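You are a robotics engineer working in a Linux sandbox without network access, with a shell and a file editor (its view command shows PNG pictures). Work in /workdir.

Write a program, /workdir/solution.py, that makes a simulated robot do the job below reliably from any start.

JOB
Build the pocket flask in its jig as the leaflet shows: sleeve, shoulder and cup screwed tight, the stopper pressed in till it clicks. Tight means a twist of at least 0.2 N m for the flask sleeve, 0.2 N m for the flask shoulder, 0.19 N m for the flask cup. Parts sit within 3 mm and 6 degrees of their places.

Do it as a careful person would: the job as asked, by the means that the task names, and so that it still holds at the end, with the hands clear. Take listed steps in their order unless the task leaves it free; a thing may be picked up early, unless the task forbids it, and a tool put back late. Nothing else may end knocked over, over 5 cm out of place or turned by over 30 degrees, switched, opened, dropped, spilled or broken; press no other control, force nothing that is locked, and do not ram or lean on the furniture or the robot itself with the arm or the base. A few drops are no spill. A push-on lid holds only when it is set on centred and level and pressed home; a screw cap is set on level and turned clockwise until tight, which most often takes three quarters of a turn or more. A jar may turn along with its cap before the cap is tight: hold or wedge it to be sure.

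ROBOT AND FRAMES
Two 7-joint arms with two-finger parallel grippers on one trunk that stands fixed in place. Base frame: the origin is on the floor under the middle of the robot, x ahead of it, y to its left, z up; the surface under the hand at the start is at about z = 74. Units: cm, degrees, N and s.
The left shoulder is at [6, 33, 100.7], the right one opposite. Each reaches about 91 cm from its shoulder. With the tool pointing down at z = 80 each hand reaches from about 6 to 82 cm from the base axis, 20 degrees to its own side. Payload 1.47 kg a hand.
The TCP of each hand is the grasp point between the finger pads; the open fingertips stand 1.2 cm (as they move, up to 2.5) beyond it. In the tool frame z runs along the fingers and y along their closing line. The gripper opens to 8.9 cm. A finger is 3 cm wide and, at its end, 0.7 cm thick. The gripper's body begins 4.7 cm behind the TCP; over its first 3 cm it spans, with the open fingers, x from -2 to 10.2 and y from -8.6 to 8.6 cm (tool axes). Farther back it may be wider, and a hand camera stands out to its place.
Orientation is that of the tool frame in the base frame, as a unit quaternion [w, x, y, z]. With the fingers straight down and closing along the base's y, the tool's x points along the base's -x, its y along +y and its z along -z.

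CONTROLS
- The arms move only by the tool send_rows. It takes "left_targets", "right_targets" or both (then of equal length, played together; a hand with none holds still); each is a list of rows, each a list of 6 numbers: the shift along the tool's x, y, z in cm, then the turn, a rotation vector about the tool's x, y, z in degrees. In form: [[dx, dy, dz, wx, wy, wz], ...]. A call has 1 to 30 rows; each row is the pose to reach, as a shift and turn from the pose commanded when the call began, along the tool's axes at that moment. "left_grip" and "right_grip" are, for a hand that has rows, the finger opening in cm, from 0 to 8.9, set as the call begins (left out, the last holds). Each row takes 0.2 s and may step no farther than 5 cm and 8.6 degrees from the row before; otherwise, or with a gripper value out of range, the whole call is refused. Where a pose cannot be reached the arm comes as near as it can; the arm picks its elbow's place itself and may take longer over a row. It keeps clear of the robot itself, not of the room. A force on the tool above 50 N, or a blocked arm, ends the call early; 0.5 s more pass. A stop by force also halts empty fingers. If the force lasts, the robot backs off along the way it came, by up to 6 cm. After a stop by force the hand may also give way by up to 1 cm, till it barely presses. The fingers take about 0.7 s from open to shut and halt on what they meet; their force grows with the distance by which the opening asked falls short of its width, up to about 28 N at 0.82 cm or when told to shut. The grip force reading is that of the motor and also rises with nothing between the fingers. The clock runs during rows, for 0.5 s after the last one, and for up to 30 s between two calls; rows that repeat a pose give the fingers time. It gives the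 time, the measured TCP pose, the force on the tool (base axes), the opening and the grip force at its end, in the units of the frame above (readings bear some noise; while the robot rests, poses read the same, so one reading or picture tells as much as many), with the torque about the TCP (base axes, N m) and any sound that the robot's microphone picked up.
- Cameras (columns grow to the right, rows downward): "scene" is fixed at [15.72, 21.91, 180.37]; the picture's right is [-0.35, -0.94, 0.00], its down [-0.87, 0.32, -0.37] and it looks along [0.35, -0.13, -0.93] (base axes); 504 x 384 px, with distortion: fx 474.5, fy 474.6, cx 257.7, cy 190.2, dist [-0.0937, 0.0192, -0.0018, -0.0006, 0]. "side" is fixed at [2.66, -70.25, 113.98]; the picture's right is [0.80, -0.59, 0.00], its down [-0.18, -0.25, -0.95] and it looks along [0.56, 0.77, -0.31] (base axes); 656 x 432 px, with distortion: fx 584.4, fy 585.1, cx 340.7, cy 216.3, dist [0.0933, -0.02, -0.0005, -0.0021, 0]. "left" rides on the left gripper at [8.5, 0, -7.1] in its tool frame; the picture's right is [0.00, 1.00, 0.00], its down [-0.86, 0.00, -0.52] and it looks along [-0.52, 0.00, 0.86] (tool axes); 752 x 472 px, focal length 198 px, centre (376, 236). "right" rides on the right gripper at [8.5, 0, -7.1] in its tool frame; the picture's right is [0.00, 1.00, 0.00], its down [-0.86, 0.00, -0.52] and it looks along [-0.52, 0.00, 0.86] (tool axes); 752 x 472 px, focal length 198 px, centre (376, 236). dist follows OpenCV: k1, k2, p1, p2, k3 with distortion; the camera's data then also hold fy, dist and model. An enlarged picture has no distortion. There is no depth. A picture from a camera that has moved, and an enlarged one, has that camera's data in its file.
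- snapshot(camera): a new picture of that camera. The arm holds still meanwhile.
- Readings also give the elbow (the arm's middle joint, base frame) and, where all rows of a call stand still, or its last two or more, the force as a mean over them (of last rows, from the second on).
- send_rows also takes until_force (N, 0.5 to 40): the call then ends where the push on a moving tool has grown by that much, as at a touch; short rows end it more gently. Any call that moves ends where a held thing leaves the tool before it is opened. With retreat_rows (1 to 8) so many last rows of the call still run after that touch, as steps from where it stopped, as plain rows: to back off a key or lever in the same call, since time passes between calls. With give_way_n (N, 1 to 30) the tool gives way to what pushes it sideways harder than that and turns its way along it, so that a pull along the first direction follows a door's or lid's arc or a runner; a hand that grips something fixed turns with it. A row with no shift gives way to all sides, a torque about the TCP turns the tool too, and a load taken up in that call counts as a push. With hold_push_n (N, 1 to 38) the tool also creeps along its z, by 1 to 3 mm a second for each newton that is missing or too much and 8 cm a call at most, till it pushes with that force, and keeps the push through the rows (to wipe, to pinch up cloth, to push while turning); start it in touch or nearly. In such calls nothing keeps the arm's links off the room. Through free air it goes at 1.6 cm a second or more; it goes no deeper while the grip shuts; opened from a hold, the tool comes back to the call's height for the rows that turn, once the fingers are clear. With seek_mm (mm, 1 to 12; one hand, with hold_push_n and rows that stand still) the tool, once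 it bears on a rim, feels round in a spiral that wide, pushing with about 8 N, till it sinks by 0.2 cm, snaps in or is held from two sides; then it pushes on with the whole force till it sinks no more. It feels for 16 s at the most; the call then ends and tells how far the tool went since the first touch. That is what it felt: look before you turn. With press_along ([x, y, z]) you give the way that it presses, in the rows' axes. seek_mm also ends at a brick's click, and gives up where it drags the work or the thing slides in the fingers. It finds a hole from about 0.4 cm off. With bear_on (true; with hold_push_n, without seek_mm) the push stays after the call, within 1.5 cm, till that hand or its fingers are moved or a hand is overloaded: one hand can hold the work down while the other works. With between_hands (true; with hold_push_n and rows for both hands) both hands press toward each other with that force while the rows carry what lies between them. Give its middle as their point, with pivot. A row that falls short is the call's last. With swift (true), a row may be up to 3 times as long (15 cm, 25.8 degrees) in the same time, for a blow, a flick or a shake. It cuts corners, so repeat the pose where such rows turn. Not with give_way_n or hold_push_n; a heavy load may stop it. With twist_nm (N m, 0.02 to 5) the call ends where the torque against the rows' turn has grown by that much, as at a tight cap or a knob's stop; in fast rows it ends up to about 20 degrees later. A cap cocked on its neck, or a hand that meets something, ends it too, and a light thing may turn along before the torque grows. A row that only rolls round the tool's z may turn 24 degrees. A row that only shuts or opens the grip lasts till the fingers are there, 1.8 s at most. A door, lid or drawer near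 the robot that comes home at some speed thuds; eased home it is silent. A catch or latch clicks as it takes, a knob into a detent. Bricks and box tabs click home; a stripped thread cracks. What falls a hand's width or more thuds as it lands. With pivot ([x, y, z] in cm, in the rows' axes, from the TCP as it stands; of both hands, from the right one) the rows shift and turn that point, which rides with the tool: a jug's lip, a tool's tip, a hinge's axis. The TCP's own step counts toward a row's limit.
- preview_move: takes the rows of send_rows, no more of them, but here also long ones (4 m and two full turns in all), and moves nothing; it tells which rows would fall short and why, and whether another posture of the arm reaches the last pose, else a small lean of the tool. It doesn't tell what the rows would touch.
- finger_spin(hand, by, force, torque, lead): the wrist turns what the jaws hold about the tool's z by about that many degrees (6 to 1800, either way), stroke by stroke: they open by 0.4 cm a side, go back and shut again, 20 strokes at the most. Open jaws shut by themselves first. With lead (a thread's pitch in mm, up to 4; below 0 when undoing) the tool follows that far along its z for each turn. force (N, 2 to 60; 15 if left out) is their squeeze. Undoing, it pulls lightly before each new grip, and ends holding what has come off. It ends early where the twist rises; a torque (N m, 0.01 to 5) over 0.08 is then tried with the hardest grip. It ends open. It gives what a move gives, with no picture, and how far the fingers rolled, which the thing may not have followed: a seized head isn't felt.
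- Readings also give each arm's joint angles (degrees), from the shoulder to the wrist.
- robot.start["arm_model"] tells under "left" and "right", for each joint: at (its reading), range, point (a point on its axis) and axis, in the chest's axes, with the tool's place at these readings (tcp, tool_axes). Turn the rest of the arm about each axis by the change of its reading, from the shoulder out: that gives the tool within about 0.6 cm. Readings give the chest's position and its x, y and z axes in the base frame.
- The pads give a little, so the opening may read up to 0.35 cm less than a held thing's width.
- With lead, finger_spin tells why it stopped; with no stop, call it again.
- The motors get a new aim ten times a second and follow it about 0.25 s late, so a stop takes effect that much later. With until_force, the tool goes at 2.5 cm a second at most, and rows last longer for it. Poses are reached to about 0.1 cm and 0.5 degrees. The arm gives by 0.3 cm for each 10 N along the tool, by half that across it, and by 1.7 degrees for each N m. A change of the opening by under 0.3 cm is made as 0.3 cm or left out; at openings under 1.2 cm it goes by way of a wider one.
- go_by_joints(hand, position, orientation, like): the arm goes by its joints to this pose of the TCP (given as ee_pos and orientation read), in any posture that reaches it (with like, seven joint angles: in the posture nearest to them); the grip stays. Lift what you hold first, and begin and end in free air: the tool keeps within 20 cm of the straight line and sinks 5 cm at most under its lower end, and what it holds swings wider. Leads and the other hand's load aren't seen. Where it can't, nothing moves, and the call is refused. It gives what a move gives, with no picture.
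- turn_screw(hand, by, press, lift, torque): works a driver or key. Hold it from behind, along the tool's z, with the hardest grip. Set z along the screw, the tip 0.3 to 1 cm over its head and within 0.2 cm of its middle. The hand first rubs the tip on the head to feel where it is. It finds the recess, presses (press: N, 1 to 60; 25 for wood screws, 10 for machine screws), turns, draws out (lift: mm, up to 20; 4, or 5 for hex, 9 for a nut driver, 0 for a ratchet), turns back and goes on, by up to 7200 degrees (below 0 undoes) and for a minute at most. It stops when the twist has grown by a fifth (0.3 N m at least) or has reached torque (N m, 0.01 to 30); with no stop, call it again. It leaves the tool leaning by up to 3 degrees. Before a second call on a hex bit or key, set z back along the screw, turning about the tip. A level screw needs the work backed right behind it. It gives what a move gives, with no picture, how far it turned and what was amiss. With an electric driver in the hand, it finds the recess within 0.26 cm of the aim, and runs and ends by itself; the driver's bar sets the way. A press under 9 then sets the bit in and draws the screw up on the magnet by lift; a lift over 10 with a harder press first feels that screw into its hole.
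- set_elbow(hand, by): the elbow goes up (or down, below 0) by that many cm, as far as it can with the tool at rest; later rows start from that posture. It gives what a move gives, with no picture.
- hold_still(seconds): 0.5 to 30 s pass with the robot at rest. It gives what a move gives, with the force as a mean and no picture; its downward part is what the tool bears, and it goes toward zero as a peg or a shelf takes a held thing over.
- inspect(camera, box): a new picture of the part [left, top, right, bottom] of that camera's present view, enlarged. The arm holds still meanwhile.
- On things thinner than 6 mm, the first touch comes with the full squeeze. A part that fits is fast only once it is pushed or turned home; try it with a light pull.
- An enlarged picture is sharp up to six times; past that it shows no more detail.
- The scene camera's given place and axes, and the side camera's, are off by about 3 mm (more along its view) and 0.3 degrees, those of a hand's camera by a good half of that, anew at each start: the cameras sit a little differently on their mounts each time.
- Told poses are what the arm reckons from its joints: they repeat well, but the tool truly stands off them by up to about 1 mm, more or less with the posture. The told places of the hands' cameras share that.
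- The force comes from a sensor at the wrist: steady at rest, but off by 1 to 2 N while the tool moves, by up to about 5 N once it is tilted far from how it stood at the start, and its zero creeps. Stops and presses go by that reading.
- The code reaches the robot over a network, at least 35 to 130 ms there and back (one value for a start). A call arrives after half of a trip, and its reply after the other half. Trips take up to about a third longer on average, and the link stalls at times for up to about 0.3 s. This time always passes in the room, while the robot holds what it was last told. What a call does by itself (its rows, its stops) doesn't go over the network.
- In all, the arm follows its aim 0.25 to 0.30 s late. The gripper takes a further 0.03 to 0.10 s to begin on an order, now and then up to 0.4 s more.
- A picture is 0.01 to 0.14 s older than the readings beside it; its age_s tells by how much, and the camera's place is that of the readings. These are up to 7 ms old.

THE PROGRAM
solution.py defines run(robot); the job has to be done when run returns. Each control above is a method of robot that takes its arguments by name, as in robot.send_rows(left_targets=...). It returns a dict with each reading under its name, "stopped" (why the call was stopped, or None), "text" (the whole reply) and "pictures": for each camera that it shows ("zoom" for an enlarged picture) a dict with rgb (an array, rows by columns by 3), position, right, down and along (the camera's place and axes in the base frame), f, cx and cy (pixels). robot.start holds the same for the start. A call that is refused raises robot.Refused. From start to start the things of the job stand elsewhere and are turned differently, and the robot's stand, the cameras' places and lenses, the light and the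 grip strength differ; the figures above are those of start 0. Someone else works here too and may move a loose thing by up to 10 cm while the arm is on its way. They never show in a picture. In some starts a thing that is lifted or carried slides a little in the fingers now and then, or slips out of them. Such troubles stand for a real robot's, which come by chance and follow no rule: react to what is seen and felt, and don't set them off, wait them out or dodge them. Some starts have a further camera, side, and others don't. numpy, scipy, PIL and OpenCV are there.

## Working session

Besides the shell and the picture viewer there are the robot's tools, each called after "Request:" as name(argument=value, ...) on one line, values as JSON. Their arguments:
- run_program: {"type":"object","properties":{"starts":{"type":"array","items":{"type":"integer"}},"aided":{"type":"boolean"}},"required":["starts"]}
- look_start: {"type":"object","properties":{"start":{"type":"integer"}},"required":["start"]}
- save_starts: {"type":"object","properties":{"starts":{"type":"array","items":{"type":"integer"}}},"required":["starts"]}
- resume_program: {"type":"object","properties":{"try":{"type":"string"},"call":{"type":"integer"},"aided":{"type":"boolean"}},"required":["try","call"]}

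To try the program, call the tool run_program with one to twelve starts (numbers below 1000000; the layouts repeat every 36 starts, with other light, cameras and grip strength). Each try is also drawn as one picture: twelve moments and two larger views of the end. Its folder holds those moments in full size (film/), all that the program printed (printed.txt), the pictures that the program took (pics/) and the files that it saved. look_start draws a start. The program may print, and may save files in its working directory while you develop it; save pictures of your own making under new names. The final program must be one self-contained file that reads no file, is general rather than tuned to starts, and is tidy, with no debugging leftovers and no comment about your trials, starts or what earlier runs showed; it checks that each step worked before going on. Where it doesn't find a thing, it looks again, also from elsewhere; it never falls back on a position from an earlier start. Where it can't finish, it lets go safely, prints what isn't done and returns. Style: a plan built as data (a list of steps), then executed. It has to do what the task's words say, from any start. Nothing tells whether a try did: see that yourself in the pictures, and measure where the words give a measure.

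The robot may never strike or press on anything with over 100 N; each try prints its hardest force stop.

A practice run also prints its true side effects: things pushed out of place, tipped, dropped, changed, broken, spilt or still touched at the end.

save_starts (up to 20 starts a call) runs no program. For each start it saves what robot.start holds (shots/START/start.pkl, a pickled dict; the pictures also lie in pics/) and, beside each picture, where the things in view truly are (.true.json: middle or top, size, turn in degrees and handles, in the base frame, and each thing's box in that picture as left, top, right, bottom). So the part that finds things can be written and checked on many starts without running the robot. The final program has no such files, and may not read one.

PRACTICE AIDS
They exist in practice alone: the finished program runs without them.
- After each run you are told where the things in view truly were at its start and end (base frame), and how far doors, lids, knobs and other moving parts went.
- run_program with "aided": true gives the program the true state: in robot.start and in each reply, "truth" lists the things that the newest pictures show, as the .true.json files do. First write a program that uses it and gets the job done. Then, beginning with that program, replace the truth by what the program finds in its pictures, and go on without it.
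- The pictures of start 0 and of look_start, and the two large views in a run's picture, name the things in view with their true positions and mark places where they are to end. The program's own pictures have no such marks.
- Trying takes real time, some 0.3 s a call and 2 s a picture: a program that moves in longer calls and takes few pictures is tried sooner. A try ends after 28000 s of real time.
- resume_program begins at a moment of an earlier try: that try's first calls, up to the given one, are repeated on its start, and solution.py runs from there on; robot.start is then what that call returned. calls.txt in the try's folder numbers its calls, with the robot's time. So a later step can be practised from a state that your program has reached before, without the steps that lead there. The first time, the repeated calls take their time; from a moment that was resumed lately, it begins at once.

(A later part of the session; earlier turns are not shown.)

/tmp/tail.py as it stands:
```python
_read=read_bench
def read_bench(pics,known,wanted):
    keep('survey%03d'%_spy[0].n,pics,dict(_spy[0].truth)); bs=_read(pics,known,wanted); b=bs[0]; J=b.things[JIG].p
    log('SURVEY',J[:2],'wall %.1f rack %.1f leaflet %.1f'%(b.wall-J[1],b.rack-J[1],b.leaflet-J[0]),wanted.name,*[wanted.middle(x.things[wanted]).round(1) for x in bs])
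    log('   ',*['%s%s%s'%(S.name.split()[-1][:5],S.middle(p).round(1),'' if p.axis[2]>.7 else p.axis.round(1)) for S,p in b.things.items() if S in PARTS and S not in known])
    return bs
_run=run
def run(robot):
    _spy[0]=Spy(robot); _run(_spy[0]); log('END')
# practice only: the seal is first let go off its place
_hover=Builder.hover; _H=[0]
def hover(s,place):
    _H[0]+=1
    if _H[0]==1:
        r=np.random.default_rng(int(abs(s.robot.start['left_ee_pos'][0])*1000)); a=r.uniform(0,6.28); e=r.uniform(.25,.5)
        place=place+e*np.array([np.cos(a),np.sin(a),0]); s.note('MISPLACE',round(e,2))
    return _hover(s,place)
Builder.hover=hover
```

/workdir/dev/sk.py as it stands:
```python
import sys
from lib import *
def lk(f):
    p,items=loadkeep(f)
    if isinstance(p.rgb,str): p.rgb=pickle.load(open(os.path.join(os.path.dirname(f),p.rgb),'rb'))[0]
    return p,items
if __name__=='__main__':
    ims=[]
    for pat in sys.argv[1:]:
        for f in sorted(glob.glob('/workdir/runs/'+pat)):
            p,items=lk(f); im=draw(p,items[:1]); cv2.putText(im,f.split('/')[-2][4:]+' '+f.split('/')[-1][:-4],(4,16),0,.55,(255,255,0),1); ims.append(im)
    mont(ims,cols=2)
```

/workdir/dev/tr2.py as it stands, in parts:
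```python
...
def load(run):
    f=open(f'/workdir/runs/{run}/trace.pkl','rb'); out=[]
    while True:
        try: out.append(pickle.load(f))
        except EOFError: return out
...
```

```bash
cd /workdir; for s in 257 261 269; do echo == $s; awk '/way neck seal/{f=1} f' runs/032_start$s/log.txt | cut -c1-190 | head -42; done
```

```text
== 257
 [195 508s] way neck seal right [  1.409   0.    340.    340.   ] [56.455  3.926 90.75 ]
    fit k037_199_neck_seal_sight_loose moved [ 0.001 -0.018  0.   ] tilt 0.0 yaw 0.0 match 0.96
 [199 526s] loose neck seal [ 69.901 -18.418  74.45 ] [0. 0. 1.] 0.96
 [202 531s] grip 2.28 3.8 [-0.19 -0.28  1.27]
    fit k038_205_neck_seal_sight_held moved [ 0.037 -0.008 -0.133] tilt 0.0 yaw -7.1 match 0.96
    fit k039_206_spacer_ring_sight_mark moved [-0.013 -0.025  0.   ] tilt 0.0 yaw 0.0 match 0.93
 [207 538s] MISPLACE 0.45
 [208 540s] hover [ 0.013 -0.008 -0.013]
    fit k040_212_neck_seal_sight_on_jig moved [-0.035  0.06   0.056] tilt 3.8 yaw -0.0 match 0.48
 [212 544s] check [-0.319  0.482  0.23 ] 32.6 -0.0 0.59
    fit k041_216_neck_seal_sight_on_jig moved [0.043 0.241 0.416] tilt 3.0 yaw -0.0 match 0.41
 [216 567s] check [-0.128  0.879  0.762] 43.7 1.1 0.57
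    fit k042_218_neck_seal_sight_on_jig moved [-0.009  0.128 -0.16 ] tilt 1.7 yaw -0.0 match 0.43
 [218 585s] check [-0.059  0.165  0.29 ] 1.7 -0.0 0.43
 [219 585s] TRUTH after neck seal [56.4, 4.6, 91.4] 27.0 tilt 43 [89.4, 93.4]
 [219 585s] TROUBLE neck seal it does not show on the jig
    fit k043_222_neck_seal_sight_on_jig moved [0.021 0.203 0.349] tilt 1.5 yaw -0.0 match 0.37
 [222 604s] check [-0.106  0.505  0.021] 34.8 2.2 0.56
    fit k044_224_neck_seal_sight_on_jig moved [-0.014 -0.133  0.187] tilt 2.5 yaw 0.0 match 0.42
 [224 622s] check [-0.117 -0.064  0.637] 2.5 0.0 0.42
SURVEY [56.455  3.926] wall 53.7 rack -49.1 leaflet 18.5 neck seal [73.4 21.6 75.8] [ 75.2 -11.4  75.8] [74.2  3.2 75.8] [67.4 55.6 75.8] [62.8 55.6 75.8]
    beake[ 44.8 -30.8  75.3] stopp[55.6 17.2 75.3] cup[ 65.2 -32.6  76. ] ring[ 62.6 -19.6  76.2] shoul[ 41.2 -11.4  76. ] seal[73.4 21.6 75.8][1. 0. 0.]
 [258 708s] loose neck seal [73.289 21.011 75.599] [0.921 0.056 0.386] 0.72
 [258 708s] way neck seal left [ 14.624  89.    183.465 289.999] [62.518 37.754 74.752]
 [261 719s] loose neck seal [75.202 19.753 75.894] [-0.962 -0.057  0.269] 0.67
 [261 719s] TROUBLE neck seal it lies otherwise than it seemed to
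SURVEY [56.455  3.926] wall 53.7 rack -49.1 leaflet 18.7 neck seal [73.6 21.6 75.8] [70.4 55.6 75.8] [74.2  3.6 75.8] [74.8 -4.2 75.8] [66.2 55.6 75.8]
    beake[ 44.8 -30.8  75.3] cup[ 65.2 -32.6  76. ] stopp[55.4 17.2 75.3] ring[ 62.6 -19.6  76.2] shoul[ 41.2 -11.4  76. ] seal[73.6 21.6 75.8][-1.  0.  0.]
 [294 794s] loose neck seal [73.035 19.128 76.587] [0.924 0.057 0.377] 0.74
 [294 794s] way neck seal left [  6.674  89.    183.529 295.048] [56.532 41.761 74.752]
 [297 804s] loose neck seal [76.126 18.728 82.831] [ 0.972  0.064 -0.228] 0.0
 [297 804s] TROUBLE neck seal the neck seal does not show where it was looked for
SURVEY [56.455  3.926] wall 53.7 rack -49.3 leaflet 18.5 neck seal [74.6 -4.4 75.8] [73.4 21.8 75.8] [ 75.  -11.   75.8] [74.   4.  75.8] [73.6 13.8 75.8]
    beake[ 44.8 -30.8  75.3] cup[ 65.2 -32.6  76. ] stopp[55.6 17.2 75.3] ring[ 62.6 -19.6  76.2] shoul[ 41.2 -11.6  76. ] seal[74.6 -4.4 75.8][1. 0. 0.]
 [328 871s] loose neck seal [77.239 -4.801 77.013] [-0.97   0.057  0.237] 0.58
 [328 871s] TROUBLE neck seal it cannot be stood up
SURVEY [56.455  3.926] wall 53.7 rack -49.1 leaflet 18.5 neck seal [73.4 21.6 75.8] [74.6 -2.2 75.8] [61.8 55.6 75.8] [66.2 55.6 75.8] [74.2  3.2 75.8]
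    beake[ 44.8 -30.8  75.3] stopp[55.6 17.2 75.3] cup[ 65.2 -32.6  76. ] ring[ 62.6 -19.6  76.2] shoul[ 41.2 -11.4  76. ] seal[73.4 21.6 75.8][1. 0. 0.]
 [365 955s] loose neck seal [73.466 21.237 75.161] [0.919 0.055 0.39 ] 0.0
 [368 966s] loose neck seal [72.64  22.618 77.328] [0.937 0.055 0.345] 0.0
 [370 974s] loose neck seal [76.411 -4.517 75.65 ] [-0.982 -0.058  0.178] 0.66
 [370 974s] TROUBLE neck seal it cannot be stood up
== 261
 [170 412s] way neck seal right [  0.569   0.    130.    130.   ] [56.503  4.002 90.75 ]
    fit k033_175_neck_seal_sight_loose moved [0.017 0.039 0.   ] tilt 0.0 yaw 0.0 match 0.94
 [175 433s] loose neck seal [43.817 -0.961 74.45 ] [0. 0. 1.] 0.94
 [178 437s] grip 2.4 3.1 [-0.35 -0.16  0.49]
    fit k034_181_neck_seal_sight_held moved [-0.02   0.084 -0.072] tilt 0.0 yaw -11.7 match 0.96
    fit k035_182_spacer_ring_sight_mark moved [-0.024  0.011  0.   ] tilt 0.0 yaw 0.0 match 0.74
 [183 444s] MISPLACE 0.28
 [184 446s] hover [ 0.003  0.022 -0.022]
    fit k036_188_neck_seal_sight_on_jig moved [-0.059  0.12  -0.218] tilt 1.9 yaw 0.0 match 0.45
 [188 450s] check [ 0.103  0.311 -0.068] 1.9 0.0 0.45
    fit k037_192_neck_seal_sight_on_jig moved [0.013 0.077 0.064] tilt 2.4 yaw 0.0 match 0.36
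 [192 475s] check [-0.119  0.703  0.154] 33.5 2.7 0.74
 [193 475s] TRUTH after neck seal [56.4, 4.6, 91.3] -176.0 tilt 36 [89.6, 93.0]
 [193 475s] TROUBLE neck seal it sits askew
 [198 500s] TROUBLE neck seal stopped in row 3 (left hand): the held thing left the tool; the commanded pose is now the measured one
 [202 506s] TROUBLE neck seal stopped in row 3 (left hand): the held thing left the tool; the commanded pose is now the measured one
 [206 512s] TROUBLE neck seal stopped in row 3 (left hand): the held thing left the tool; the commanded pose is now the measured one
 [210 518s] TROUBLE neck seal stopped in row 3 (left hand): the held thing left the tool; the commanded pose is now the measured one
 [214 524s] TROUBLE neck seal stopped in row 3 (left hand): the held thing left the tool; the commanded pose is now the measured one
 [218 531s] TROUBLE neck seal stopped in row 3 (left hand): the held thing left the tool; the commanded pose is now the measured one
 [224 540s] TROUBLE neck seal stopped in row 3 (left hand): the held thing left the tool; the commanded pose is now the measured one
    fit k038_228_neck_seal_sight_held moved [0. 0. 0.] tilt 0.0 yaw -79.2 match 0.00
    fit k039_228_neck_seal_sight_held moved [-0.056  0.041  0.02 ] tilt 1.1 yaw -79.3 match 0.14
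    fit k040_236_neck_seal_sight_on_jig moved [-0.011  0.137  0.17 ] tilt 3.4 yaw -0.0 match 0.33
 [236 572s] check [-0.458  0.889  0.56 ] 37.9 5.2 0.58
    fit k041_238_neck_seal_sight_on_jig moved [-0.008 -0.055  0.084] tilt 0.7 yaw 0.0 match 0.44
 [238 589s] check [-0.524  0.573  0.078] 35.8 5.2 0.88
 [243 609s] TROUBLE neck seal stopped in row 3 (left hand): the held thing left the tool; the commanded pose is now the measured one
 [247 615s] TROUBLE neck seal stopped in row 3 (left hand): the held thing left the tool; the commanded pose is now the measured one
END
== 269
 [176 453s] way neck seal left [  0.844   0.    220.    220.   ] [56.432 -1.005 90.75 ]
    fit k035_179_neck_seal_sight_loose moved [-0.032  0.043  0.   ] tilt 0.0 yaw 0.0 match 0.97
 [179 466s] loose neck seal [41.568  8.743 74.45 ] [0. 0. 1.] 0.97
 [182 470s] grip 2.39 3.2 [-0.22  0.38  0.59]
    fit k036_185_neck_seal_sight_held moved [-0.03  -0.006 -0.099] tilt 0.0 yaw 11.5 match 0.94
    fit k037_186_spacer_ring_sight_mark moved [-0.022  0.009  0.   ] tilt 0.0 yaw 0.0 match 0.97
 [187 477s] MISPLACE 0.49
 [188 479s] hover [-0.023  0.019  0.   ]
    fit k038_192_neck_seal_sight_on_jig moved [-0.095 -0.068 -0.159] tilt 1.8 yaw -0.0 match 0.38
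 [192 484s] check [-0.57  -0.135  0.182] 35.0 -4.3 0.91
 [193 484s] TRUTH after neck seal [55.9, -1.2, 91.4] -154.0 tilt 35 [89.9, 92.8]
 [193 484s] TROUBLE neck seal it sits askew
 [198 503s] TROUBLE neck seal stopped in row 3 (left hand): the held thing left the tool; the commanded pose is now the measured one
 [202 509s] TROUBLE neck seal stopped in row 3 (left hand): the held thing left the tool; the commanded pose is now the measured one
 [206 516s] TROUBLE neck seal stopped in row 3 (left hand): the held thing left the tool; the commanded pose is now the measured one
 [212 524s] TROUBLE neck seal stopped in row 3 (left hand): the held thing left the tool; the commanded pose is now the measured one
    fit k039_215_neck_seal_sight_held moved [ 0.005  0.018 -0.004] tilt 0.0 yaw -134.2 match 0.37
    fit k040_215_neck_seal_sight_held moved [ 0.065  0.085 -0.09 ] tilt 0.9 yaw -134.2 match 0.43
    fit k041_223_neck_seal_sight_on_jig moved [ 0.042 -0.167 -0.232] tilt 3.1 yaw 0.0 match 0.48
 [223 556s] check [-0.834 -0.103  0.066] 34.0 -4.4 0.92
 [228 578s] TROUBLE neck seal stopped in row 3 (left hand): the held thing left the tool; the commanded pose is now the measured one
 [232 584s] TROUBLE neck seal stopped in row 3 (left hand): the held thing left the tool; the commanded pose is now the measured one
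 [236 590s] TROUBLE neck seal stopped in row 3 (left hand): the held thing left the tool; the commanded pose is now the measured one
 [240 596s] TROUBLE neck seal stopped in row 3 (left hand): the held thing left the tool; the commanded pose is now the measured one
 [244 602s] TROUBLE neck seal stopped in row 3 (left hand): the held thing left the tool; the commanded pose is now the measured one
END
```

```bash
cd /workdir; sed -n 1,75p src/g_ways.py; cat dev/sk2.py | head -30; ls runs/032_start269 | head -30
```

```text
# ---------------------------------------------------------------- choosing how to take and set a part

SIGHT = 5.5                 # how far the hand stands aside so that its camera sees what is under it
NEVER = 100.0               # the cost of a stance that cannot be taken


@cache
def fallen_hold(part, lean):
    """Where the fingertips go on a short part that is to be rolled over, as (ahead, up), and how well they hold there.

    Their pads have to bear on its widest band while their corners keep off the bench, before and after."""
    across, _, along = turn(-lean * Y).T * [[1], [1], [-1]]
    tips = grid((X, 2, 0.05), (Z, 5, 0.05))
    widest = [z for r, z in part.section if r > part.radius - 0.05]
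    beyond = tips[:, None] - np.outer(np.linspace(min(widest), max(widest), 9), Z)
    inside = np.min([beyond @ along, 2.5 - beyond @ along, 1.5 - np.abs(beyond @ across)], axis=0)
    corners = tips + np.array([1.5 * across, -1.5 * across])[:, None]
    off_end = corners[..., 2] if abs(lean) < 90 else part.height - corners[..., 2]
    off_side = part.radius - np.sign(lean) * corners[..., 0] + 2 * (part.flat and abs(lean) > 90)
    hold = np.sqrt(np.clip(inside / 0.8, 0, 1)).mean(1) * (np.minimum(off_end, off_side).min(0) > 0.15)
    return tips[hold.argmax(), ::2], hold.max()


@dataclass(eq=False)
class Step:
    part: Shape
    mark: Shape             # what it is centred on
    seat: float             # height of its underside over the bench when it is home
    hold: float             # height on it at which the fingers take it
    twist: float = 0.0      # it is screwed on this tight
    pressed: bool = False   # it is pressed in till it clicks
    early: float = 0.0      # it is let go, or meets its thread, this far above its seat
    soft: bool = False      # it squashes in the grip and slides out at a touch
    wall: float = 0.0       # it is taken by its wall, so that it stays round; the fingers then stand this far apart
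    slack: float = 0.27     # how far above its seat it may seem to be and still count as home
    way_round: float = None  # heading of its x axis, where that matters
    sure: tuple = (-22, 30)  # the leans of the hand with which it is seen and held well enough to be fitted
    fallen: bool = False    # it is short and has to be rolled over

    @property
    def width(self):
        return self.wall or 2 * self.part.radius

    @property
    def offset(self):
        """How far the middle between the fingers lies from the part's axis."""
        return self.part.radius - self.width / 2

    @property
    def squeeze(self):
        """How much narrower than its width the fingers are set."""
        return 1.4 if self.soft else 0.9

    def as_found(self, pose):
        """The pose to go by for a part found on the jig: a hard one rights itself in the grip."""
        return pose if self.soft else Pose(pose.p, upright(pose))

    def stance(self, pose, yaw, lean):
        """Where the hand stands to hold the part at this pose; lean is its tilt when the part is upright."""
        toward_camera = turn(yaw * Z) @ -X
        stance = Stance(np.zeros(3), yaw, wrap(lean + np.degrees(np.arctan2(-pose.axis @ toward_camera, pose.axis[2]))))
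        if self.part.long:
            ahead, height, beyond = 0.0, self.hold, 0.8
        elif self.fallen:
            (ahead, height), beyond = fallen_hold(self.part, round(lean))[0], 0.0
        else:
            slope = np.sin(np.radians(lean))    # a low part goes near the pads' lower corner
            ahead, height, beyond = 2.1 * slope * (self.part.height < 2), self.hold + 1.25 * abs(slope), 0.0
        tips = pose([0, 0, height]) + ahead * np.cross(pose.axis, stance.pose.R[:, 1])
        return stance.shifted(tips + stance.pose.R @ [0, self.offset, beyond - tip_reach(self.width)])

    def leans(self, pose):
        """The leans with which the part may be taken from this pose."""
        if pose.axis[2] > 0.7:
            return [0, 8, -8, 15, -15, 22, -22, 30]
from sk import *
ims=[]
for pat in sys.argv[1:]:
    for f in sorted(glob.glob('/workdir/runs/'+pat)):
        p,items=lk(f); a=draw(p,items[:1]); b=draw(p,[]); a[:,376:]=b[:,376:]; im=np.ascontiguousarray(a[:,126:626]); cv2.putText(im,f.split('/')[-2][9:]+' '+f.split('/')[-1][:-4],(4,16),0,.5,(255,255,0),1); ims.append(im)
mont(ims,cols=3)
calls.txt
film
film.png
k001_038_glass_liner_sight_loose.pkl
k002_045_jig_calibrate.pkl
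k003_048_jig_calibrate.pkl
k004_053_jig_calibrate.pkl
k005_056_jig_calibrate.pkl
k006_060_flask_foot_sight_loose.pkl
k007_067_flask_foot_sight_held.pkl
k008_068_jig_sight_mark.pkl
k009_073_flask_foot_sight_on_jig.pkl
k010_077_foot_spring_sight_loose.pkl
k011_084_foot_spring_sight_held.pkl
k012_085_flask_foot_sight_mark.pkl
k013_090_foot_spring_sight_on_jig.pkl
k014_095_liner_cushion_sight_loose.pkl
k015_102_liner_cushion_sight_held.pkl
k016_103_flask_foot_sight_mark.pkl
k017_108_liner_cushion_sight_on_jig.pkl
k018_111_glass_liner_sight_loose.pkl
k019_117_glass_liner_sight_held.pkl
k020_117_glass_liner_sight_held.pkl
k021_118_liner_cushion_sight_mark.pkl
k022_123_glass_liner_sight_on_jig.pkl
k023_127_spacer_ring_sight_loose.pkl
k024_133_spacer_ring_sight_held.pkl
k025_134_glass_liner_sight_mark.pkl
k026_139_spacer_ring_sight_on_jig.pkl
k027_144_sleeves_end_sight_sleeve.pkl
```

```bash
cd /workdir; for s in 255 259 263 265 273 276 278 282; do echo == $s; awk '/way neck seal/{f=1} f' runs/032_start$s/log.txt | grep -E 'MISPL|TRUTH after neck|hover' | cut -c1-150 | head -8; done
```

```text
== 255
 [188 478s] MISPLACE 0.33
 [189 480s] hover [ 0.068 -0.016 -0.047]
 [190 482s] hover [-0.032  0.034 -0.047]
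 [191 483s] hover [-0.012  0.024  0.073]
 [192 484s] hover [ 0.028 -0.116 -0.047]
 [193 485s] hover [-0.022  0.044  0.063]
 [194 486s] hover [-0.012  0.064 -0.027]
 [195 488s] hover [ 0.048 -0.086 -0.047]
== 259
 [195 502s] MISPLACE 0.46
 [196 504s] hover [0.036 0.021 0.032]
 [197 505s] hover [0.036 0.031 0.032]
 [198 506s] hover [-0.064  0.001 -0.058]
 [199 507s] hover [0.046 0.021 0.002]
 [200 509s] hover [0.046 0.031 0.012]
 [201 510s] hover [-0.054  0.001  0.032]
 [202 511s] hover [-0.054 -0.099  0.022]
== 263
 [195 519s] MISPLACE 0.26
 [196 520s] hover [ 0.043 -0.06   0.027]
 [197 522s] hover [-0.007  0.02  -0.073]
 [198 523s] hover [0.    0.034 0.047]
 [203 528s] TRUTH after neck seal [51.2, 3.8, 91.5] 126.0 tilt 15 [90.5, 92.5]
 [229 585s] TRUTH after neck seal [51.5, 3.9, 91.2] 123.0 tilt 0 [90.8, 91.7]
== 265
 [192 485s] MISPLACE 0.48
 [193 487s] hover [ 0.028 -0.04  -0.027]
 [194 488s] hover [ 0.038  0.04  -0.007]
 [195 489s] hover [0.038 0.04  0.003]
 [196 490s] hover [-0.072 -0.03   0.033]
 [197 491s] hover [ 0.068 -0.04   0.003]
 [198 493s] hover [-0.052  0.03   0.003]
 [199 494s] hover [ 0.038  0.06  -0.007]
== 273
 [193 500s] MISPLACE 0.38
 [194 502s] hover [-0.012  0.057  0.061]
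 [195 503s] hover [-0.002 -0.063 -0.049]
 [196 504s] hover [-0.032  0.057  0.041]
 [197 505s] hover [ 0.008 -0.073 -0.039]
 [198 506s] hover [-0.032  0.047  0.051]
 [199 508s] hover [ 0.118 -0.053 -0.049]
 [200 509s] hover [-0.042  0.057  0.051]
== 276
 [194 506s] MISPLACE 0.3
 [195 508s] hover [-0.028  0.015  0.002]
 [202 527s] TRUTH after neck seal [66.2, -5.7, 91.4] -58.0 tilt 29 [89.9, 92.8]
== 278
 [227 566s] MISPLACE 0.41
 [228 567s] hover [ 0.019  0.003 -0.013]
 [233 572s] TRUTH after neck seal [61.6, 3.3, 91.3] 93.0 tilt 36 [89.7, 93.0]
== 282
 [196 514s] MISPLACE 0.36
 [197 515s] hover [0.063 0.003 0.014]
 [198 516s] hover [-0.047 -0.017 -0.006]
 [199 518s] hover [ 0.083 -0.007 -0.006]
 [200 519s] hover [-0.057  0.073 -0.026]
 [201 520s] hover [-0.047 -0.007 -0.016]
 [202 521s] hover [0.043 0.003 0.084]
 [203 522s] hover [-0.037 -0.027 -0.036]
```

```bash
cd /workdir/dev; python3 sk2.py '032_start269/k038*' '032_start269/k041*' '032_start261/k037*' '032_start261/k041*' '032_start257/k041*' '032_start257/k040*'; sed -n 75,259p ../src/g_ways.py | head -5
```

```text
            return [0, 8, -8, 15, -15, 22, -22, 30]
        if self.part.long:
            return [sign * lean for sign in (1, -1) for lean in range(45, 121, 10)]
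        if lies(pose):
            return [-89, -75, -62, -41, -34, 48, 55, 62, 75, 89]
```

View /workdir/m.png

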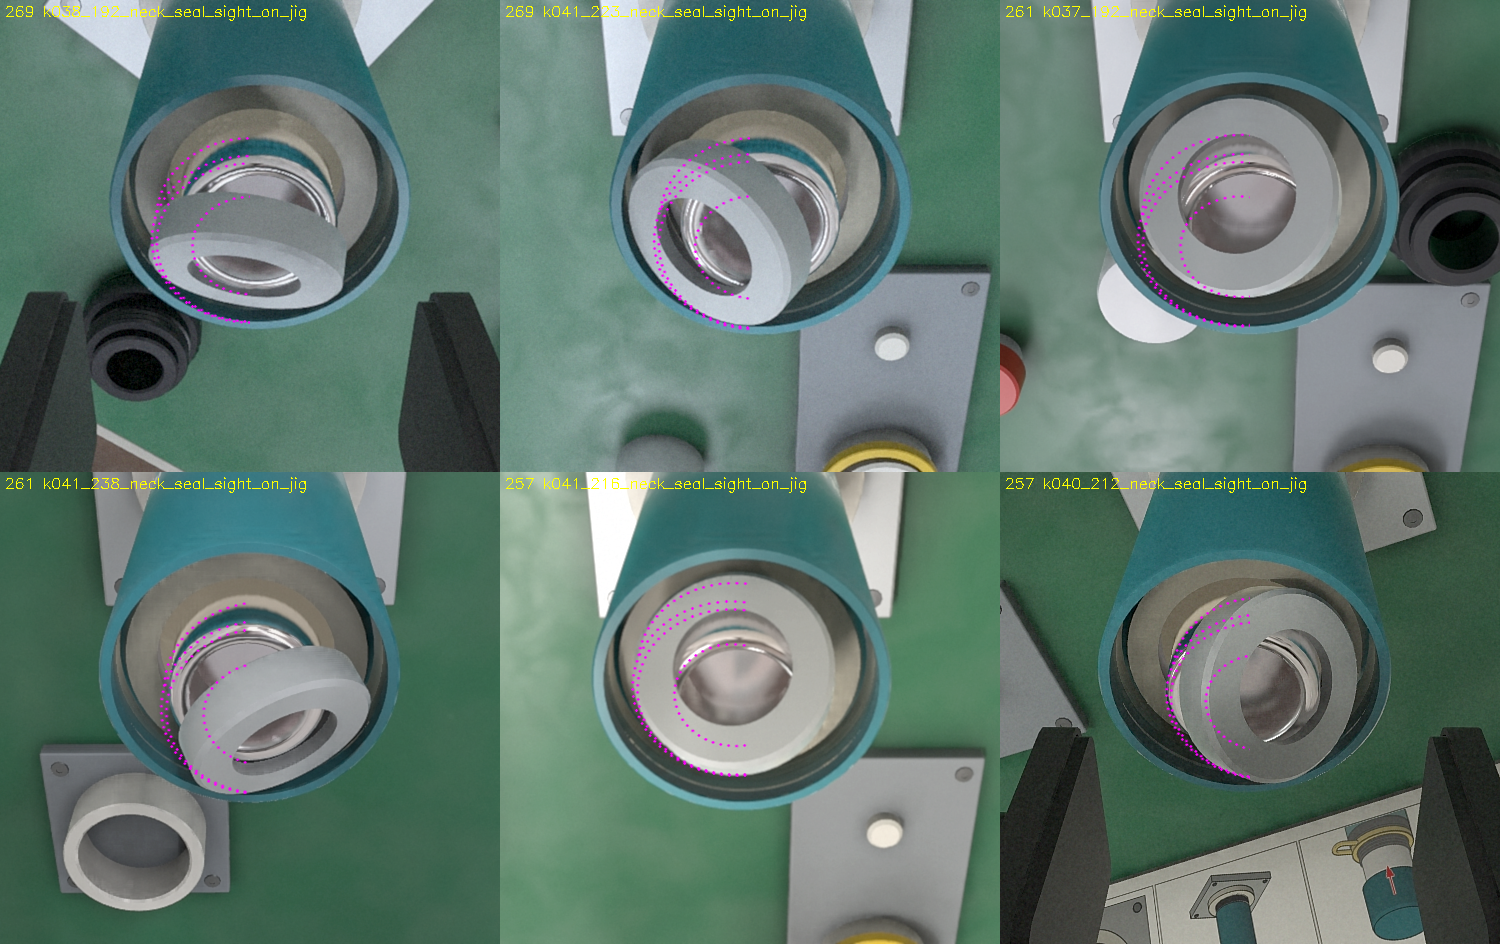

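```bash
cd /workdir; cat dev/tr2.py | head -30; python3 dev/tr2.py 032_start269 186 216 | cut -c1-200; for s in 255 259; do echo == $s; awk '/way neck seal/{f=1} f' runs/032_start$s/log.txt | grep -E 'TRUTH after neck|TROUBLE neck|way neck' | cut -c1-150 | head -12; done
```

```text
import sys,pickle,numpy as np
np.set_printoptions(precision=2,suppress=True,linewidth=220)
def load(run):
    f=open(f'/workdir/runs/{run}/trace.pkl','rb'); out=[]
    while True:
        try: out.append(pickle.load(f))
        except EOFError: return out
if __name__=='__main__':
  T=load(sys.argv[1])
  for n,name,k,d in T[int(sys.argv[2]):int(sys.argv[3])+1]:
    side=k.get('hand') or ('left' if 'left_targets' in k else 'right' if 'right_targets' in k else None)
    if not side or side+'_ee_pos' not in d: print(n,name); continue
    o={a:b for a,b in k.items() if 'targets' not in a and a not in('hand','position','orientation','like','press_along')}
    print(n,name[:9],side[0],'%.0fs'%d['time_s'],len(k.get(side+'_targets',[])),o,np.array(d[side+'_ee_pos']),'F',np.array(d[side+'_force']),'T',np.array(d[side+'_torque']),'w',d[side+'_gripper_width'],'g',d[side+'_grip_force'],(d['stopped'] or '')[:60],d.get('heard') or '')
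186 inspect
187 send_rows l 477s 7 {} [56.5  -0.94 94.72] F [-0.3  0.3 -0.2] T [-0.04 -0.06  0.  ] w 2.39 g 2.8  
188 send_rows l 479s 6 {'until_force': 3} [55.96 -1.06 94.21] F [-0.1  0.6 -0.1] T [-0.07 -0.02  0.  ] w 2.39 g 2.8  
189 send_rows l 481s 4 {'left_grip': 3.72} [55.96 -1.06 94.21] F [-0.1  0.6 -0.1] T [-0.07 -0.02  0.  ] w 3.77 g 0.0  
190 send_rows l 482s 4 {'left_grip': 4.9} [55.96 -1.06 94.21] F [-0.1  0.6 -0.1] T [-0.06 -0.02 -0.01] w 4.84 g 0.1  
191 send_rows l 484s 4 {} [55.97 -1.04 96.82] F [-0.1  0.4 -0.3] T [-0.05 -0.03  0.  ] w 4.84 g 0.1  
192 inspect
193 inspect
194 send_rows l 497s 8 {'left_grip': 5.300000000000001} [55.63 -1.29 96.87] F [-0.1  0.4 -0.1] T [-0.05 -0.03 -0.01] w 5.24 g 0.0  
195 send_rows l 498s 3 {'until_force': 5} [55.6  -1.29 95.71] F [-0.1  0.3 -0.2] T [-0.03 -0.02 -0.01] w 5.24 g 0.1  
196 send_rows l 500s 8 {'until_force': 4} [55.68 -1.18 93.42] F [-0.1  0.1  0. ] T [ 0.   -0.03 -0.01] w 5.24 g 0.0  
197 send_rows l 502s 4 {'left_grip': 3.08} [55.68 -1.19 93.44] F [-0.2  0.1  0. ] T [-0.01 -0.03 -0.01] w 3.72 g 16.6  
198 send_rows l 503s 3 {} [55.65 -1.19 94.14] F [-0.3  0.2 -0.2] T [-0.02 -0.05  0.  ] w 3.36 g 5.8 stopped in row 3 (left hand): the held thing left the tool;  
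199 send_rows l 504s 4 {'left_grip': 5.300000000000001} [55.58 -1.21 95.7 ] F [-0.1  0.2 -0.4] T [-0.03 -0.02 -0.01] w 5.32 g 0.0  
200 send_rows l 507s 8 {'until_force': 4} [55.64 -1.27 93.42] F [-0.2  0.4 -0.1] T [-0.04 -0.04  0.  ] w 5.32 g 0.1  
201 send_rows l 508s 4 {'left_grip': 3.08} [55.64 -1.28 93.43] F [-0.5  0.4 -0.2] T [-0.02 -0.08  0.  ] w 3.68 g 15.3  
202 send_rows l 509s 3 {} [55.67 -1.27 94.12] F [-0.4  0.4 -0.2] T [-0.04 -0.07  0.  ] w 3.23 g 3.0 stopped in row 3 (left hand): the held thing left the tool;  
203 send_rows l 511s 4 {'left_grip': 5.300000000000001} [55.64 -1.23 95.76] F [-0.3  0.2 -0.3] T [-0.02 -0.06  0.  ] w 5.32 g 0.1  
204 send_rows l 513s 8 {'until_force': 4} [55.63 -1.24 93.37] F [-0.3  0.3  0.2] T [-0.04 -0.07  0.  ] w 5.32 g 0.1  
205 send_rows l 515s 4 {'left_grip': 3.08} [55.62 -1.25 93.37] F [-0.4  0.3  0.3] T [-0.05 -0.07 -0.01] w 3.72 g 16.5  
206 send_rows l 516s 3 {} [55.57 -1.26 94.07] F [-0.3  0.3 -0.3] T [-0.04 -0.06  0.  ] w 3.4 g 7.2 stopped in row 3 (left hand): the held thing left the tool;  
207 send_rows l 517s 4 {'left_grip': 5.300000000000001} [55.67 -1.27 95.74] F [-0.3  0.2 -0.3] T [-0.01 -0.06 -0.01] w 5.28 g 0.1  
208 send_rows l 519s 8 {'until_force': 4} [55.6  -1.25 93.37] F [-0.3  0.5 -0.1] T [-0.06 -0.06  0.01] w 5.28 g 0.1  
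209 send_rows l 521s 4 {'left_grip': 3.08} [55.6  -1.26 93.39] F [-0.4  0.4  0. ] T [-0.06 -0.07  0.01] w 3.72 g 15.3  
210 send_rows l 522s 3 {} [55.6  -1.21 94.14] F [-0.5  0.5 -0.2] T [-0.05 -0.09  0.  ] w 3.49 g 9.3  
211 send_rows l 524s 4 {'left_grip': 2.3000000000000003} [55.6  -1.21 94.13] F [-0.6  0.3 -0.1] T [-0.03 -0.1   0.  ] w 3.56 g 28.0  
212 send_rows l 524s 5 {} [55.59 -1.2  96.09] F [-0.2  0.2 -0.3] T [-0.02 -0.06 -0.01] w 2.39 g 0.1 stopped in row 3 (left hand): the held thing left the tool;  
213 send_rows l 530s 22 {} [56.41 24.98 96.15] F [-0.3  0.4 -0.2] T [-0.04 -0.06  0.  ] w 2.39 g 0.0  
214 send_rows l 537s 7 {'until_force': 5} [56.36 25.04 80.66] F [-0.4  0.4  0. ] T [-0.04 -0.07  0.  ] w 2.39 g 0.0  
215 inspect
216 send_rows l 538s 3 {} [56.43 25.01 79.67] F [-0.5  0.3 -0.1] T [-0.03 -0.08 -0.01] w 2.39 g 0.0  
== 255
 [175 446s] way neck seal right [  1.64   0.   130.   130.  ] [51.503 -1.076 90.75 ]
 [200 492s] TRUTH after neck seal [51.0, -1.2, 91.4] -52.0 tilt 25 [89.9, 92.9]
 [200 492s] TROUBLE neck seal it sits askew
 [206 520s] TROUBLE neck seal stopped in row 3 (left hand): the held thing left the tool; the commanded pose is now the measured one
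 [222 552s] way neck seal left [ 0.601  0.    50.    50.   ] [51.503 -1.076 90.75 ]
 [248 603s] TRUTH after neck seal [51.4, -0.9, 91.5] 158.0 tilt 15 [90.4, 92.6]
 [248 603s] TROUBLE neck seal it sits askew
 [276 669s] TRUTH after neck seal [51.5, -1.0, 91.5] 159.0 tilt 11 [90.5, 92.4]
 [276 669s] TROUBLE neck seal it sits askew
 [281 683s] TROUBLE neck seal stopped in row 3 (left hand): the held thing left the tool; the commanded pose is now the measured one
 [307 728s] TRUTH after neck seal [51.5, -1.0, 91.2] 159.0 tilt 0 [90.8, 91.7]
== 259
 [183 474s] way neck seal right [  1.9   8.  290.  260. ] [56.573 14.028 90.75 ]
 [207 516s] TRUTH after neck seal [55.9, 14.0, 91.3] -99.0 tilt 46 [89.4, 93.2]
 [207 516s] TROUBLE neck seal it sits askew
 [225 571s] way neck seal left [  0.613   0.    130.    130.   ] [56.573 14.028 90.75 ]
 [242 598s] TRUTH after neck seal [56.5, 13.9, 91.4] -90.0 tilt 10 [90.5, 92.4]
 [242 598s] TROUBLE neck seal it sits askew
 [268 643s] TRUTH after neck seal [56.6, 14.0, 91.2] -90.0 tilt 0 [90.8, 91.7]
```

```bash
cd /workdir; grep -n "def tip_reach" -A4 src/*.py; python3 - <<'P'
import sys; sys.path.insert(0,'dev')
from tr2 import *
for s in (255,259,261,265,273,276,278):
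    T=load(f'032_start{s}'); out=[]
    for i,(n,name,k,d) in enumerate(T):
        for side in('left','right'):
            if abs(k.get(side+'_grip',0)-3.08)<1e-6:
                out.append(' | '.join('%.2f %.0f%s'%(T[j][3][side+'_gripper_width'],T[j][3][side+'_grip_force'],'!' if T[j][3]['stopped'] else '') for j in range(i,i+4) if side+'_gripper_width' in T[j][3]))
    print(s); print('\n'.join('   '+o for o in out[:9]))
P
for s in 255 259; do awk '/way neck seal/{f++} f>1' runs/032_start$s/log.txt | grep -E 'hover|sight_held|sight_mark|TRUTH' | head -11 | cut -c1-140; done
```

```text
src/c_fit.py:8:def tip_reach(opening):
src/c_fit.py-9-    """How far the fingertips stand beyond the TCP."""
src/c_fit.py-10-    return float(np.interp(opening, [2, 3, 4, 5, 6, 7, 8, 8.9], [2.54, 2.52, 2.44, 2.32, 2.15, 1.93, 1.63, 1.26]))
src/c_fit.py-11-
src/c_fit.py-12-
255
   3.68 27 | 3.20 1! | 5.31 0 | 5.29 0
   3.73 27 | 2.71 1 | 2.21 4! | 2.21 4
   3.73 27 | 3.08 1! | 6.28 0 | 6.28 0
259
   3.74 27 | 2.77 2 | 2.22 5 | 2.22 4
    fit k041_231_neck_seal_sight_held moved [-0.005  0.007 -0.051] tilt 0.0 yaw 73.8 match 0.97
    fit k042_232_spacer_ring_sight_mark moved [0.002 0.003 0.   ] tilt 0.0 yaw 0.0 match 0.90
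 [234 572s] hover [ 0.033  0.021 -0.061]
 [235 573s] hover [0.023 0.041 0.039]
 [236 574s] hover [-0.017 -0.069  0.059]
 [237 576s] hover [ 0.023  0.061 -0.091]
 [238 577s] hover [-0.007 -0.039  0.059]
 [239 578s] hover [-0.037 -0.039 -0.061]
 [240 579s] hover [0.033 0.051 0.039]
 [248 603s] TRUTH after neck seal [51.4, -0.9, 91.5] 158.0 tilt 15 [90.4, 92.6]
 [276 669s] TRUTH after neck seal [51.5, -1.0, 91.5] 159.0 tilt 11 [90.5, 92.4]
    fit k040_234_neck_seal_sight_held moved [-0.031  0.041 -0.119] tilt 0.0 yaw -173.0 match 0.96
    fit k041_235_spacer_ring_sight_mark moved [-0.01  -0.014  0.   ] tilt 0.0 yaw 0.0 match 0.82
 [237 594s] hover [-0.002 -0.005 -0.058]
 [242 598s] TRUTH after neck seal [56.5, 13.9, 91.4] -90.0 tilt 10 [90.5, 92.4]
 [268 643s] TRUTH after neck seal [56.6, 14.0, 91.2] -90.0 tilt 0 [90.8, 91.7]
    fit k045_277_flask_shoulder_sight_held moved [-0.008 -0.032 -0.063] tilt 0.0 yaw -0.1 match 0.85
    fit k046_278_flask_sleeve_sight_mark moved [0.014 0.004 0.   ] tilt 0.0 yaw 0.0 match 0.67
 [285 719s] TRUTH after flask shoulder [56.5, 14.0, 92.0] -103.0 tilt 0 [90.0, 94.0]
    fit k049_295_carrying_ring_sight_held moved [-0.017  0.016 -0.015] tilt 0.0 yaw -91.4 match 0.86
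    fit k050_296_flask_shoulder_sight_mark moved [ 0.012 -0.018  0.   ] tilt 0.0 yaw 0.0 match 0.78
 [302 754s] TRUTH after carrying ring [56.5, 12.9, 92.1] -89.0 tilt 0 [91.8, 92.4]Traceback (most recent call last):
  File "<stdin>", line 8, in <module>
  File "<stdin>", line 8, in <genexpr>
IndexError: list index out of range
```

```bash
cd /workdir; ls dev; cat dev/build.sh; grep -l "resume\|Resume" dev/*.py; cat src/z_*.py 2>/dev/null | head -5; ls src; sed -n 1,60p src/c_fit.py
```

```text
a1.py
a2.py
a3.py
a4.py
base0.py
build.sh
cal.py
cal2.py
col.py
e1.py
e10.py
e11.py
e12.py
e13.py
e14.py
e2.py
e3.py
e4.py
e5.py
e6.py
e7.py
e8.py
e9.py
ed.py
el.py
ends.py
err.py
final.sh
fit0.py
fit1.py
g1.py
g2.py
hooks.py
j1.py
kin.py
l1.py
l2.py
lib.py
m1.py
m11.py
m12.py
m2.png
m2.py
m29.py
m3.py
mock.py
mock_extra.py
mont.py
notes.py
ov.py
p1.py
pa.py
prof.py
r1.py
r16.py
r2.py
r3.py
r4.py
r5.py
res.py
rz.py
s1.py
s2.py
s3.py
sk.py
sk2.py
sl.py
spy.py
sv.py
t1.py
t2.py
t3.py
t4.py
t5.py
t6.py
t7.py
t8.py
t9.py
tr.py
tr2.py
v1.py
v10.py
v11.py
v12.py
v13.py
v2.py
v3.py
v4.py
v5.py
v6.py
v7.py
v8.py
v9.py
x1.py
x2.py
x3.py
zz.py
#!/bin/bash
# usage: build.sh tail.py
cd /workdir; cat src/[a-y]_*.py dev/spy.py dev/hooks.py "$1" > solution.py; python3 -m py_compile solution.py
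dev/e11.py
dev/r16.py
dev/res.py
dev/x1.py
dev/x2.py
dev/x3.py
a_geom.py
b_shapes.py
c_fit.py
d_bench.py
e_survey.py
f_arm.py
g_ways.py
h_work.py
# ---------------------------------------------------------------- measuring in a picture

CAMERA_AT = np.array([8.5, 0.0, -7.1])
CAMERA_AXES = np.array([[0, 1, 0], [-0.8562, 0, -0.5166], [-0.5166, 0, 0.8562]])
FOCAL, MIDDLE = 198.3, np.array([376.0, 236.0])


def tip_reach(opening):
    """How far the fingertips stand beyond the TCP."""
    return float(np.interp(opening, [2, 3, 4, 5, 6, 7, 8, 8.9], [2.54, 2.52, 2.44, 2.32, 2.15, 1.93, 1.63, 1.26]))


def hand_boxes(opening):
    """The gripper as boxes (low corner, high corner) in the tool frame, without the camera."""
    y, tip = opening / 2, tip_reach(opening)
    finger = [((-1.5, y, tip - 4.2), (1.5, y + 0.7, tip)),
              ((-0.7, y, tip - 4.2), (0.7, y + 1.45, tip - 1.0)),
              ((-1.5, y, -4.7), (1.5, y + 2.2, tip - 3.9)),
              ((-0.8, y, tip - 6.5), (0.8, y + 3.6, tip - 5.0)),
              ((-0.8, y, -9.0), (0.8, 5.7 + opening / 2.9, tip - 6.2))]
    other = [((a[0], -b[1], a[2]), (b[0], -a[1], b[2])) for a, b in finger]
    body = [((-2.1, -5.1, -7.7), (2.1, 5.1, -4.7)), ((-2.9, -5.1, -11.0), (2.9, 5.1, -7.7)),
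            ((-5.8, -1.8, -11.7), (0, 1.8, -7.9))]
    return np.array(finger + other + body, float)


def sample(image, uv, outside=0):
    uv = np.asarray(uv, np.float32)
    return cv2.remap(image, uv[..., 0], uv[..., 1], cv2.INTER_LINEAR, borderValue=outside)


class Picture:
    """A picture from a hand's camera, with the pose of that hand."""

    def __init__(self, shot, tcp, opening, mount=CAMERA_AT):
        axes = np.array([shot["right"], shot["down"], shot["along"]], float)
        self.axes = Rotation.from_matrix(axes).as_matrix()
        self.tool = Pose(np.array(tcp, float), self.axes.T @ CAMERA_AXES)
        self.eye = self.tool(mount)
        self.rgb, self.f, self.middle = shot["rgb"], shot["f"], np.array([shot["cx"], shot["cy"]])
        self.opening = opening
        self._slopes = {}

    def project(self, points):
        local = (points - self.eye) @ self.axes.T
        return self.middle + self.f * local[..., :2] / np.maximum(local[..., 2:], 0.1)

    def shows(self, points):
        """Which points lie within the frame and not behind the hand."""
        uv = self.project(points)
        inside = ((uv > 4) & (uv < np.array(self.rgb.shape[1::-1]) - 5)).all(-1)
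        ray = self.tool.inverse(points) - CAMERA_AT
        ray = np.where(np.abs(ray) < 1e-6, 1e-6, ray)
        for low, high in hand_boxes(self.opening):
            a, b = (low - 0.1 - CAMERA_AT) / ray, (high + 0.1 - CAMERA_AT) / ray
            inside &= np.minimum(a, b).max(-1) > np.minimum(np.maximum(a, b).min(-1), 1)
        return inside

    def slopes(self, blur):
        """Colour gradients along columns and rows, on a scale that favours neither dark nor light."""
```

```bash
cd /workdir; sed -n 76,259p src/g_ways.py
```

```text
        if self.part.long:
            return [sign * lean for sign in (1, -1) for lean in range(45, 121, 10)]
        if lies(pose):
            return [-89, -75, -62, -41, -34, 48, 55, 62, 75, 89]
        return [180, 165, 155, 147, 140, -135, -125, -116]


@dataclass
class Way:
    """One way to carry a part from where it is to a goal."""
    cost: float
    step: Step = None
    arm: Arm = None
    lean: float = 0.0
    pick_yaw: float = 0.0
    put_yaw: float = 0.0
    goal: Pose = None


def yaws_for(pose, lean, level=0.7):
    """The yaws at which the fingers close across the part's axis; all, if that stands at least so level."""
    return np.array([heading(pose.axis) + 180 * (lean > 0)]) if abs(pose.axis[2]) < level else np.arange(0, 360, 10.0)


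def aside(stance, shift=SIGHT):
    """The stance, moved so that the camera is nearer to being over where the fingers were."""
    return stance.shifted(turn(stance.yaw * Z) @ X * shift)


def stance_costs(bench, arm, stances, opening, skip, lift):
    """What it costs to work at each of these stances and to rise from it by lift."""
    strain = np.array([max(arm.strain(Stance(stance.p + rise * Z, stance.yaw, share * stance.tilt))
                           for rise, share in [(0, 1), (lift, 1)] + [(lift, 0.5)] * int(abs(stance.tilt) > 45))
                       if bench.within(arm, stance) and -70 < stance.tilt < 86 else 1 for stance in stances])
    costs, able = np.full(len(stances), NEVER), [stances[k] for k in np.flatnonzero(strain < 1)]
    if able:
        room = bench.room([stance.pose for stance in able], hand_balls(opening), skip)
        failures = np.array([sum(np.linalg.norm(stance.p - other.p) < 2 and abs(wrap(stance.yaw - other.yaw, 180)) < 25
                                 for other in bench.shunned) for stance in able])
        costs[strain < 1] = 6 * np.maximum(1.3 - room, 0) ** 2 + 2 * failures + NEVER * (room < 0.05)
    return costs + 2 * strain ** 2


def pick_costs(bench, arm, step, pose, lean):
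    """The yaws at which the part may be taken from this pose, and what each costs."""
    yaws = yaws_for(pose, lean)
    picks = [step.stance(pose, yaw, lean) for yaw in yaws]
    costs = stance_costs(bench, arm, picks, step.width + 1.6, bench.stack if bench.on_jig(step.part) else [step.part], 5)
    costs += [8 * abs(pick.pose.R[:, 1] @ pose.axis) + 0.01 * np.linalg.norm(pose.p - arm.shoulder) for pick in picks]
    if step.fallen:
        costs += np.interp(fallen_hold(step.part, lean)[1], [0.1, 0.2, 0.6], [20, 2, 0])
    if step.way_round is not None:
        costs += NEVER * (np.abs(wrap(yaws - heading(pose.R[:, 0]), 180)) > 35)
    return yaws, costs


def choose_way(bench, arms, step, goals, skip=(), lift=5.0, sure=(-180, 180)):
    """The best way to bring the part to one of the goals; it costs NEVER if there is none."""
    pose, best = bench.things[step.part], Way(NEVER)
    rate = 0.08 if bench.stands(step.part) else 0.02    # the cost of a degree of tilt
    for arm, lean in product(arms, step.leans(pose)):
        yaws, first = pick_costs(bench, arm, step, pose, lean)
        first += [rate * abs(step.stance(pose, yaw, lean).tilt) + 5 * (not sure[0] <= lean <= sure[1]) for yaw in yaws]
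        ends = [(yaw, goal) for goal in goals for yaw in yaws_for(goal, lean, level=0.99)]
        if first.min() >= best.cost or not ends:
            continue
        puts = [step.stance(goal, yaw, lean) for yaw, goal in ends]
        second = stance_costs(bench, arm, puts, step.width + 1, [step.part, *skip], lift) + [rate * abs(put.tilt) for put in puts]
        turned = wrap(np.array([put.yaw for put in puts]) - yaws[:, None])
        costs = first[:, None] + second + 0.002 * np.abs(turned)
        if step.way_round is not None:
            costs += NEVER * (np.abs(wrap(turned + heading(pose.R[:, 0]) - step.way_round)) > 5)
        i, j = np.unravel_index(costs.argmin(), costs.shape)
        if costs[i, j] < best.cost:
            best = Way(costs[i, j], step, arm, lean, yaws[i], *ends[j])
    return best


def way_home(bench, arms, step):
    goal = Pose(bench.things[JIG]([0, 0, step.seat]))
    return choose_way(bench, arms, step, [goal], bench.stack, bench.top + 1.7 - goal.p[2], step.sure)


def easiest(bench, arms, stances, opening, skip=(), extra=0.0):
    """The cost, the arm and the stance that are the least trouble."""
    costs = np.array([stance_costs(bench, arm, stances, opening, skip, 0) + extra for arm in arms])
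    i, j = np.unravel_index(costs.argmin(), costs.shape)
    return costs[i, j], arms[i], stances[j]


def easiest_view(bench, arms, point, side=None):
    """The same for a look at a point from above, with the camera toward the given side of it."""
    views = list(product(range(0, 360, 15), (0, -15, -30, 20), (7, 11), (0, SIGHT, -SIGHT)))
    extra = np.array([abs(tilt) / 15 + (above - 7) / 4 + abs(shift) / 3
                      + (side is not None and (wrap(yaw + 180 - heading(side)) / 20) ** 2)
                      for yaw, tilt, above, shift in views])
    stances = [aside(Stance(point + above * Z, yaw, tilt), shift) for yaw, tilt, above, shift in views]
    return easiest(bench, arms, stances, 8.9, extra=np.minimum(extra, NEVER / 2))


def free_spots(bench, arms, part, here, radius, count=5):
    """A few bare places near here, within easy reach, where a part may be put that takes up this radius."""
    jig = bench.things[JIG].p
    places = jig + grid((X, 19, 2), (Y, 42, 2))
    free = np.min([shape.distance(pose.inverse(places + Z)) for shape, pose in bench.things.items() if shape is not part]
                  + [bench.from_plates(places[None])[0], np.linalg.norm(places - jig, axis=1) - 11,
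                     bench.wall - 10 - places[:, 1], places[:, 0] - bench.front], axis=0)
    reach = np.min([np.linalg.norm((places - arm.shoulder)[:, :2], axis=1) for arm in arms], axis=0)
    cost = (np.maximum(radius + 3 - free, 0) + 0.03 * np.linalg.norm(places - here, axis=1)
            + 0.3 * np.maximum(np.abs(reach - 50) - 7, 0) + NEVER * (free < radius + 0.7))
    spots = []
    for k in np.argsort(cost):
        if len(spots) < count and all(np.linalg.norm(places[k] - spot) > 7 for spot in spots):
            spots.append(places[k])
    return spots


def way_to_right(bench, arms, step):
    """A way to stand a part up on the bench, or to let it go so that it topples upright, else to bring it nearer to that."""
    part, pose, best = step.part, bench.things[step.part], Way(NEVER)
    # each stage: what is added to the cost, the part's tilt, the height it is let go at, the leans it is taken with next
    if part.long:
        stages = [(0, 0, 0, ()), (3, 90, 0, (55,))]
    elif lies(pose):
        stages = [(0, 0, 0, ()), (1.5, 24, 0, ()), (12, part.lying, 0, (75,))]
    elif part.flat:
        stages = [(0, 67, 1.0, ()), (1, 67, 2.0, ()), (2, 67, 2.9, ()), (12, 180, 0, (140,))]
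    else:
        stages = [(0, part.lying, 0, (75,)), (12, 180, 0, (147, -125))]
    for extra, tilt, height, leans in stages:
        if best.cost < extra + 2:
            break
        goals = []
        for spot in free_spots(bench, arms, part, part.spot(pose), np.hypot(part.radius, part.height / 2 * bool(tilt)), 12):
            arm = min(arms, key=lambda arm: np.linalg.norm(arm.shoulder - spot))
            for swing in [55] if part.long or tilt % 180 == 0 else range(0, 360, 15):
                goal = resting(part, spot + height * Z, heading(spot - arm.shoulder) - swing * arm.sign, tilt)
                if min([pick_costs(bench, arm, step, goal, lean)[1].min() for lean in leans], default=0) < 4:
                    goals.append(goal)
        for hold in part.height * np.array([0.5, 0.2, 0.8]) if part.long and tilt else [step.hold]:
            way = choose_way(bench, arms, replace(step, hold=hold), goals)
            best = min(best, replace(way, cost=way.cost + extra + 0.1 * abs(hold - part.height / 2)), key=lambda way: way.cost)
    return best


def spots_beside(bench, arms, part, margin=0.0):
    """Poses on the bench to which a part that stands may be moved."""
    pose = bench.things[part]
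    return [Pose(spot, upright(pose)) for spot in free_spots(bench, arms, part, pose.p, part.radius + margin)]


def way_in_time(bench, arms, step, before):
    """The way home as it will be once the steps before are done, or a way to move the part now if that is easier."""
    later = bench.having({done.part: Pose(bench.things[JIG]([0, 0, done.seat])) for done in before})
    home = replace(way_home(later, arms, step), arm=None)
    if home.cost < 4:
        return home
    goals = [goal for goal in spots_beside(bench, arms, step.part)
             if way_home(later.having({step.part: goal}), arms, step).cost < 4]
    way = choose_way(bench, arms, replace(step, hold=0.3) if step.part is SPRING else step, goals)
    return way if way.cost + 2 < home.cost else home


def in_the_way(bench, part, steps, plan_way):
    """The step of the neighbour without which plan_way(bench) would be much easier, or None."""
    middle = part.middle(bench.things[part])
    costs = [(plan_way(bench.without(step.part)).cost, step) for step in steps
             if step.part is not part and bench.stands(step.part)
             and step.part.distance(bench.things[step.part].inverse(middle)) < 10]
    cost, step = min(costs, key=lambda entry: entry[0], default=(NEVER, None))
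    return step if cost + 4 < plan_way(bench).cost else None


def way_back(bench, arm, step, pose):
    """A way to set a part that is held at this pose down on the bench, upright, lying or on its head as it is."""
    part, now, ways = step.part, arm.stance, []
    lean = now.tilt - step.stance(pose, now.yaw, 0).tilt
    for spot in free_spots(bench, [arm], part, pose.p, np.hypot(part.radius, part.height / 2 * lies(pose))):
        goal = resting(part, spot, heading(pose.axis), part.lying if lies(pose) else 180 * (pose.axis[2] < 0))
        cost, _, stance = easiest(bench, [arm], [step.stance(goal, yaw, lean) for yaw in yaws_for(goal, lean)], step.width + 1.2)
        ways.append(Way(cost, step, arm, lean, now.yaw, stance.yaw, goal))
    return min(ways, key=lambda way: way.cost)
```

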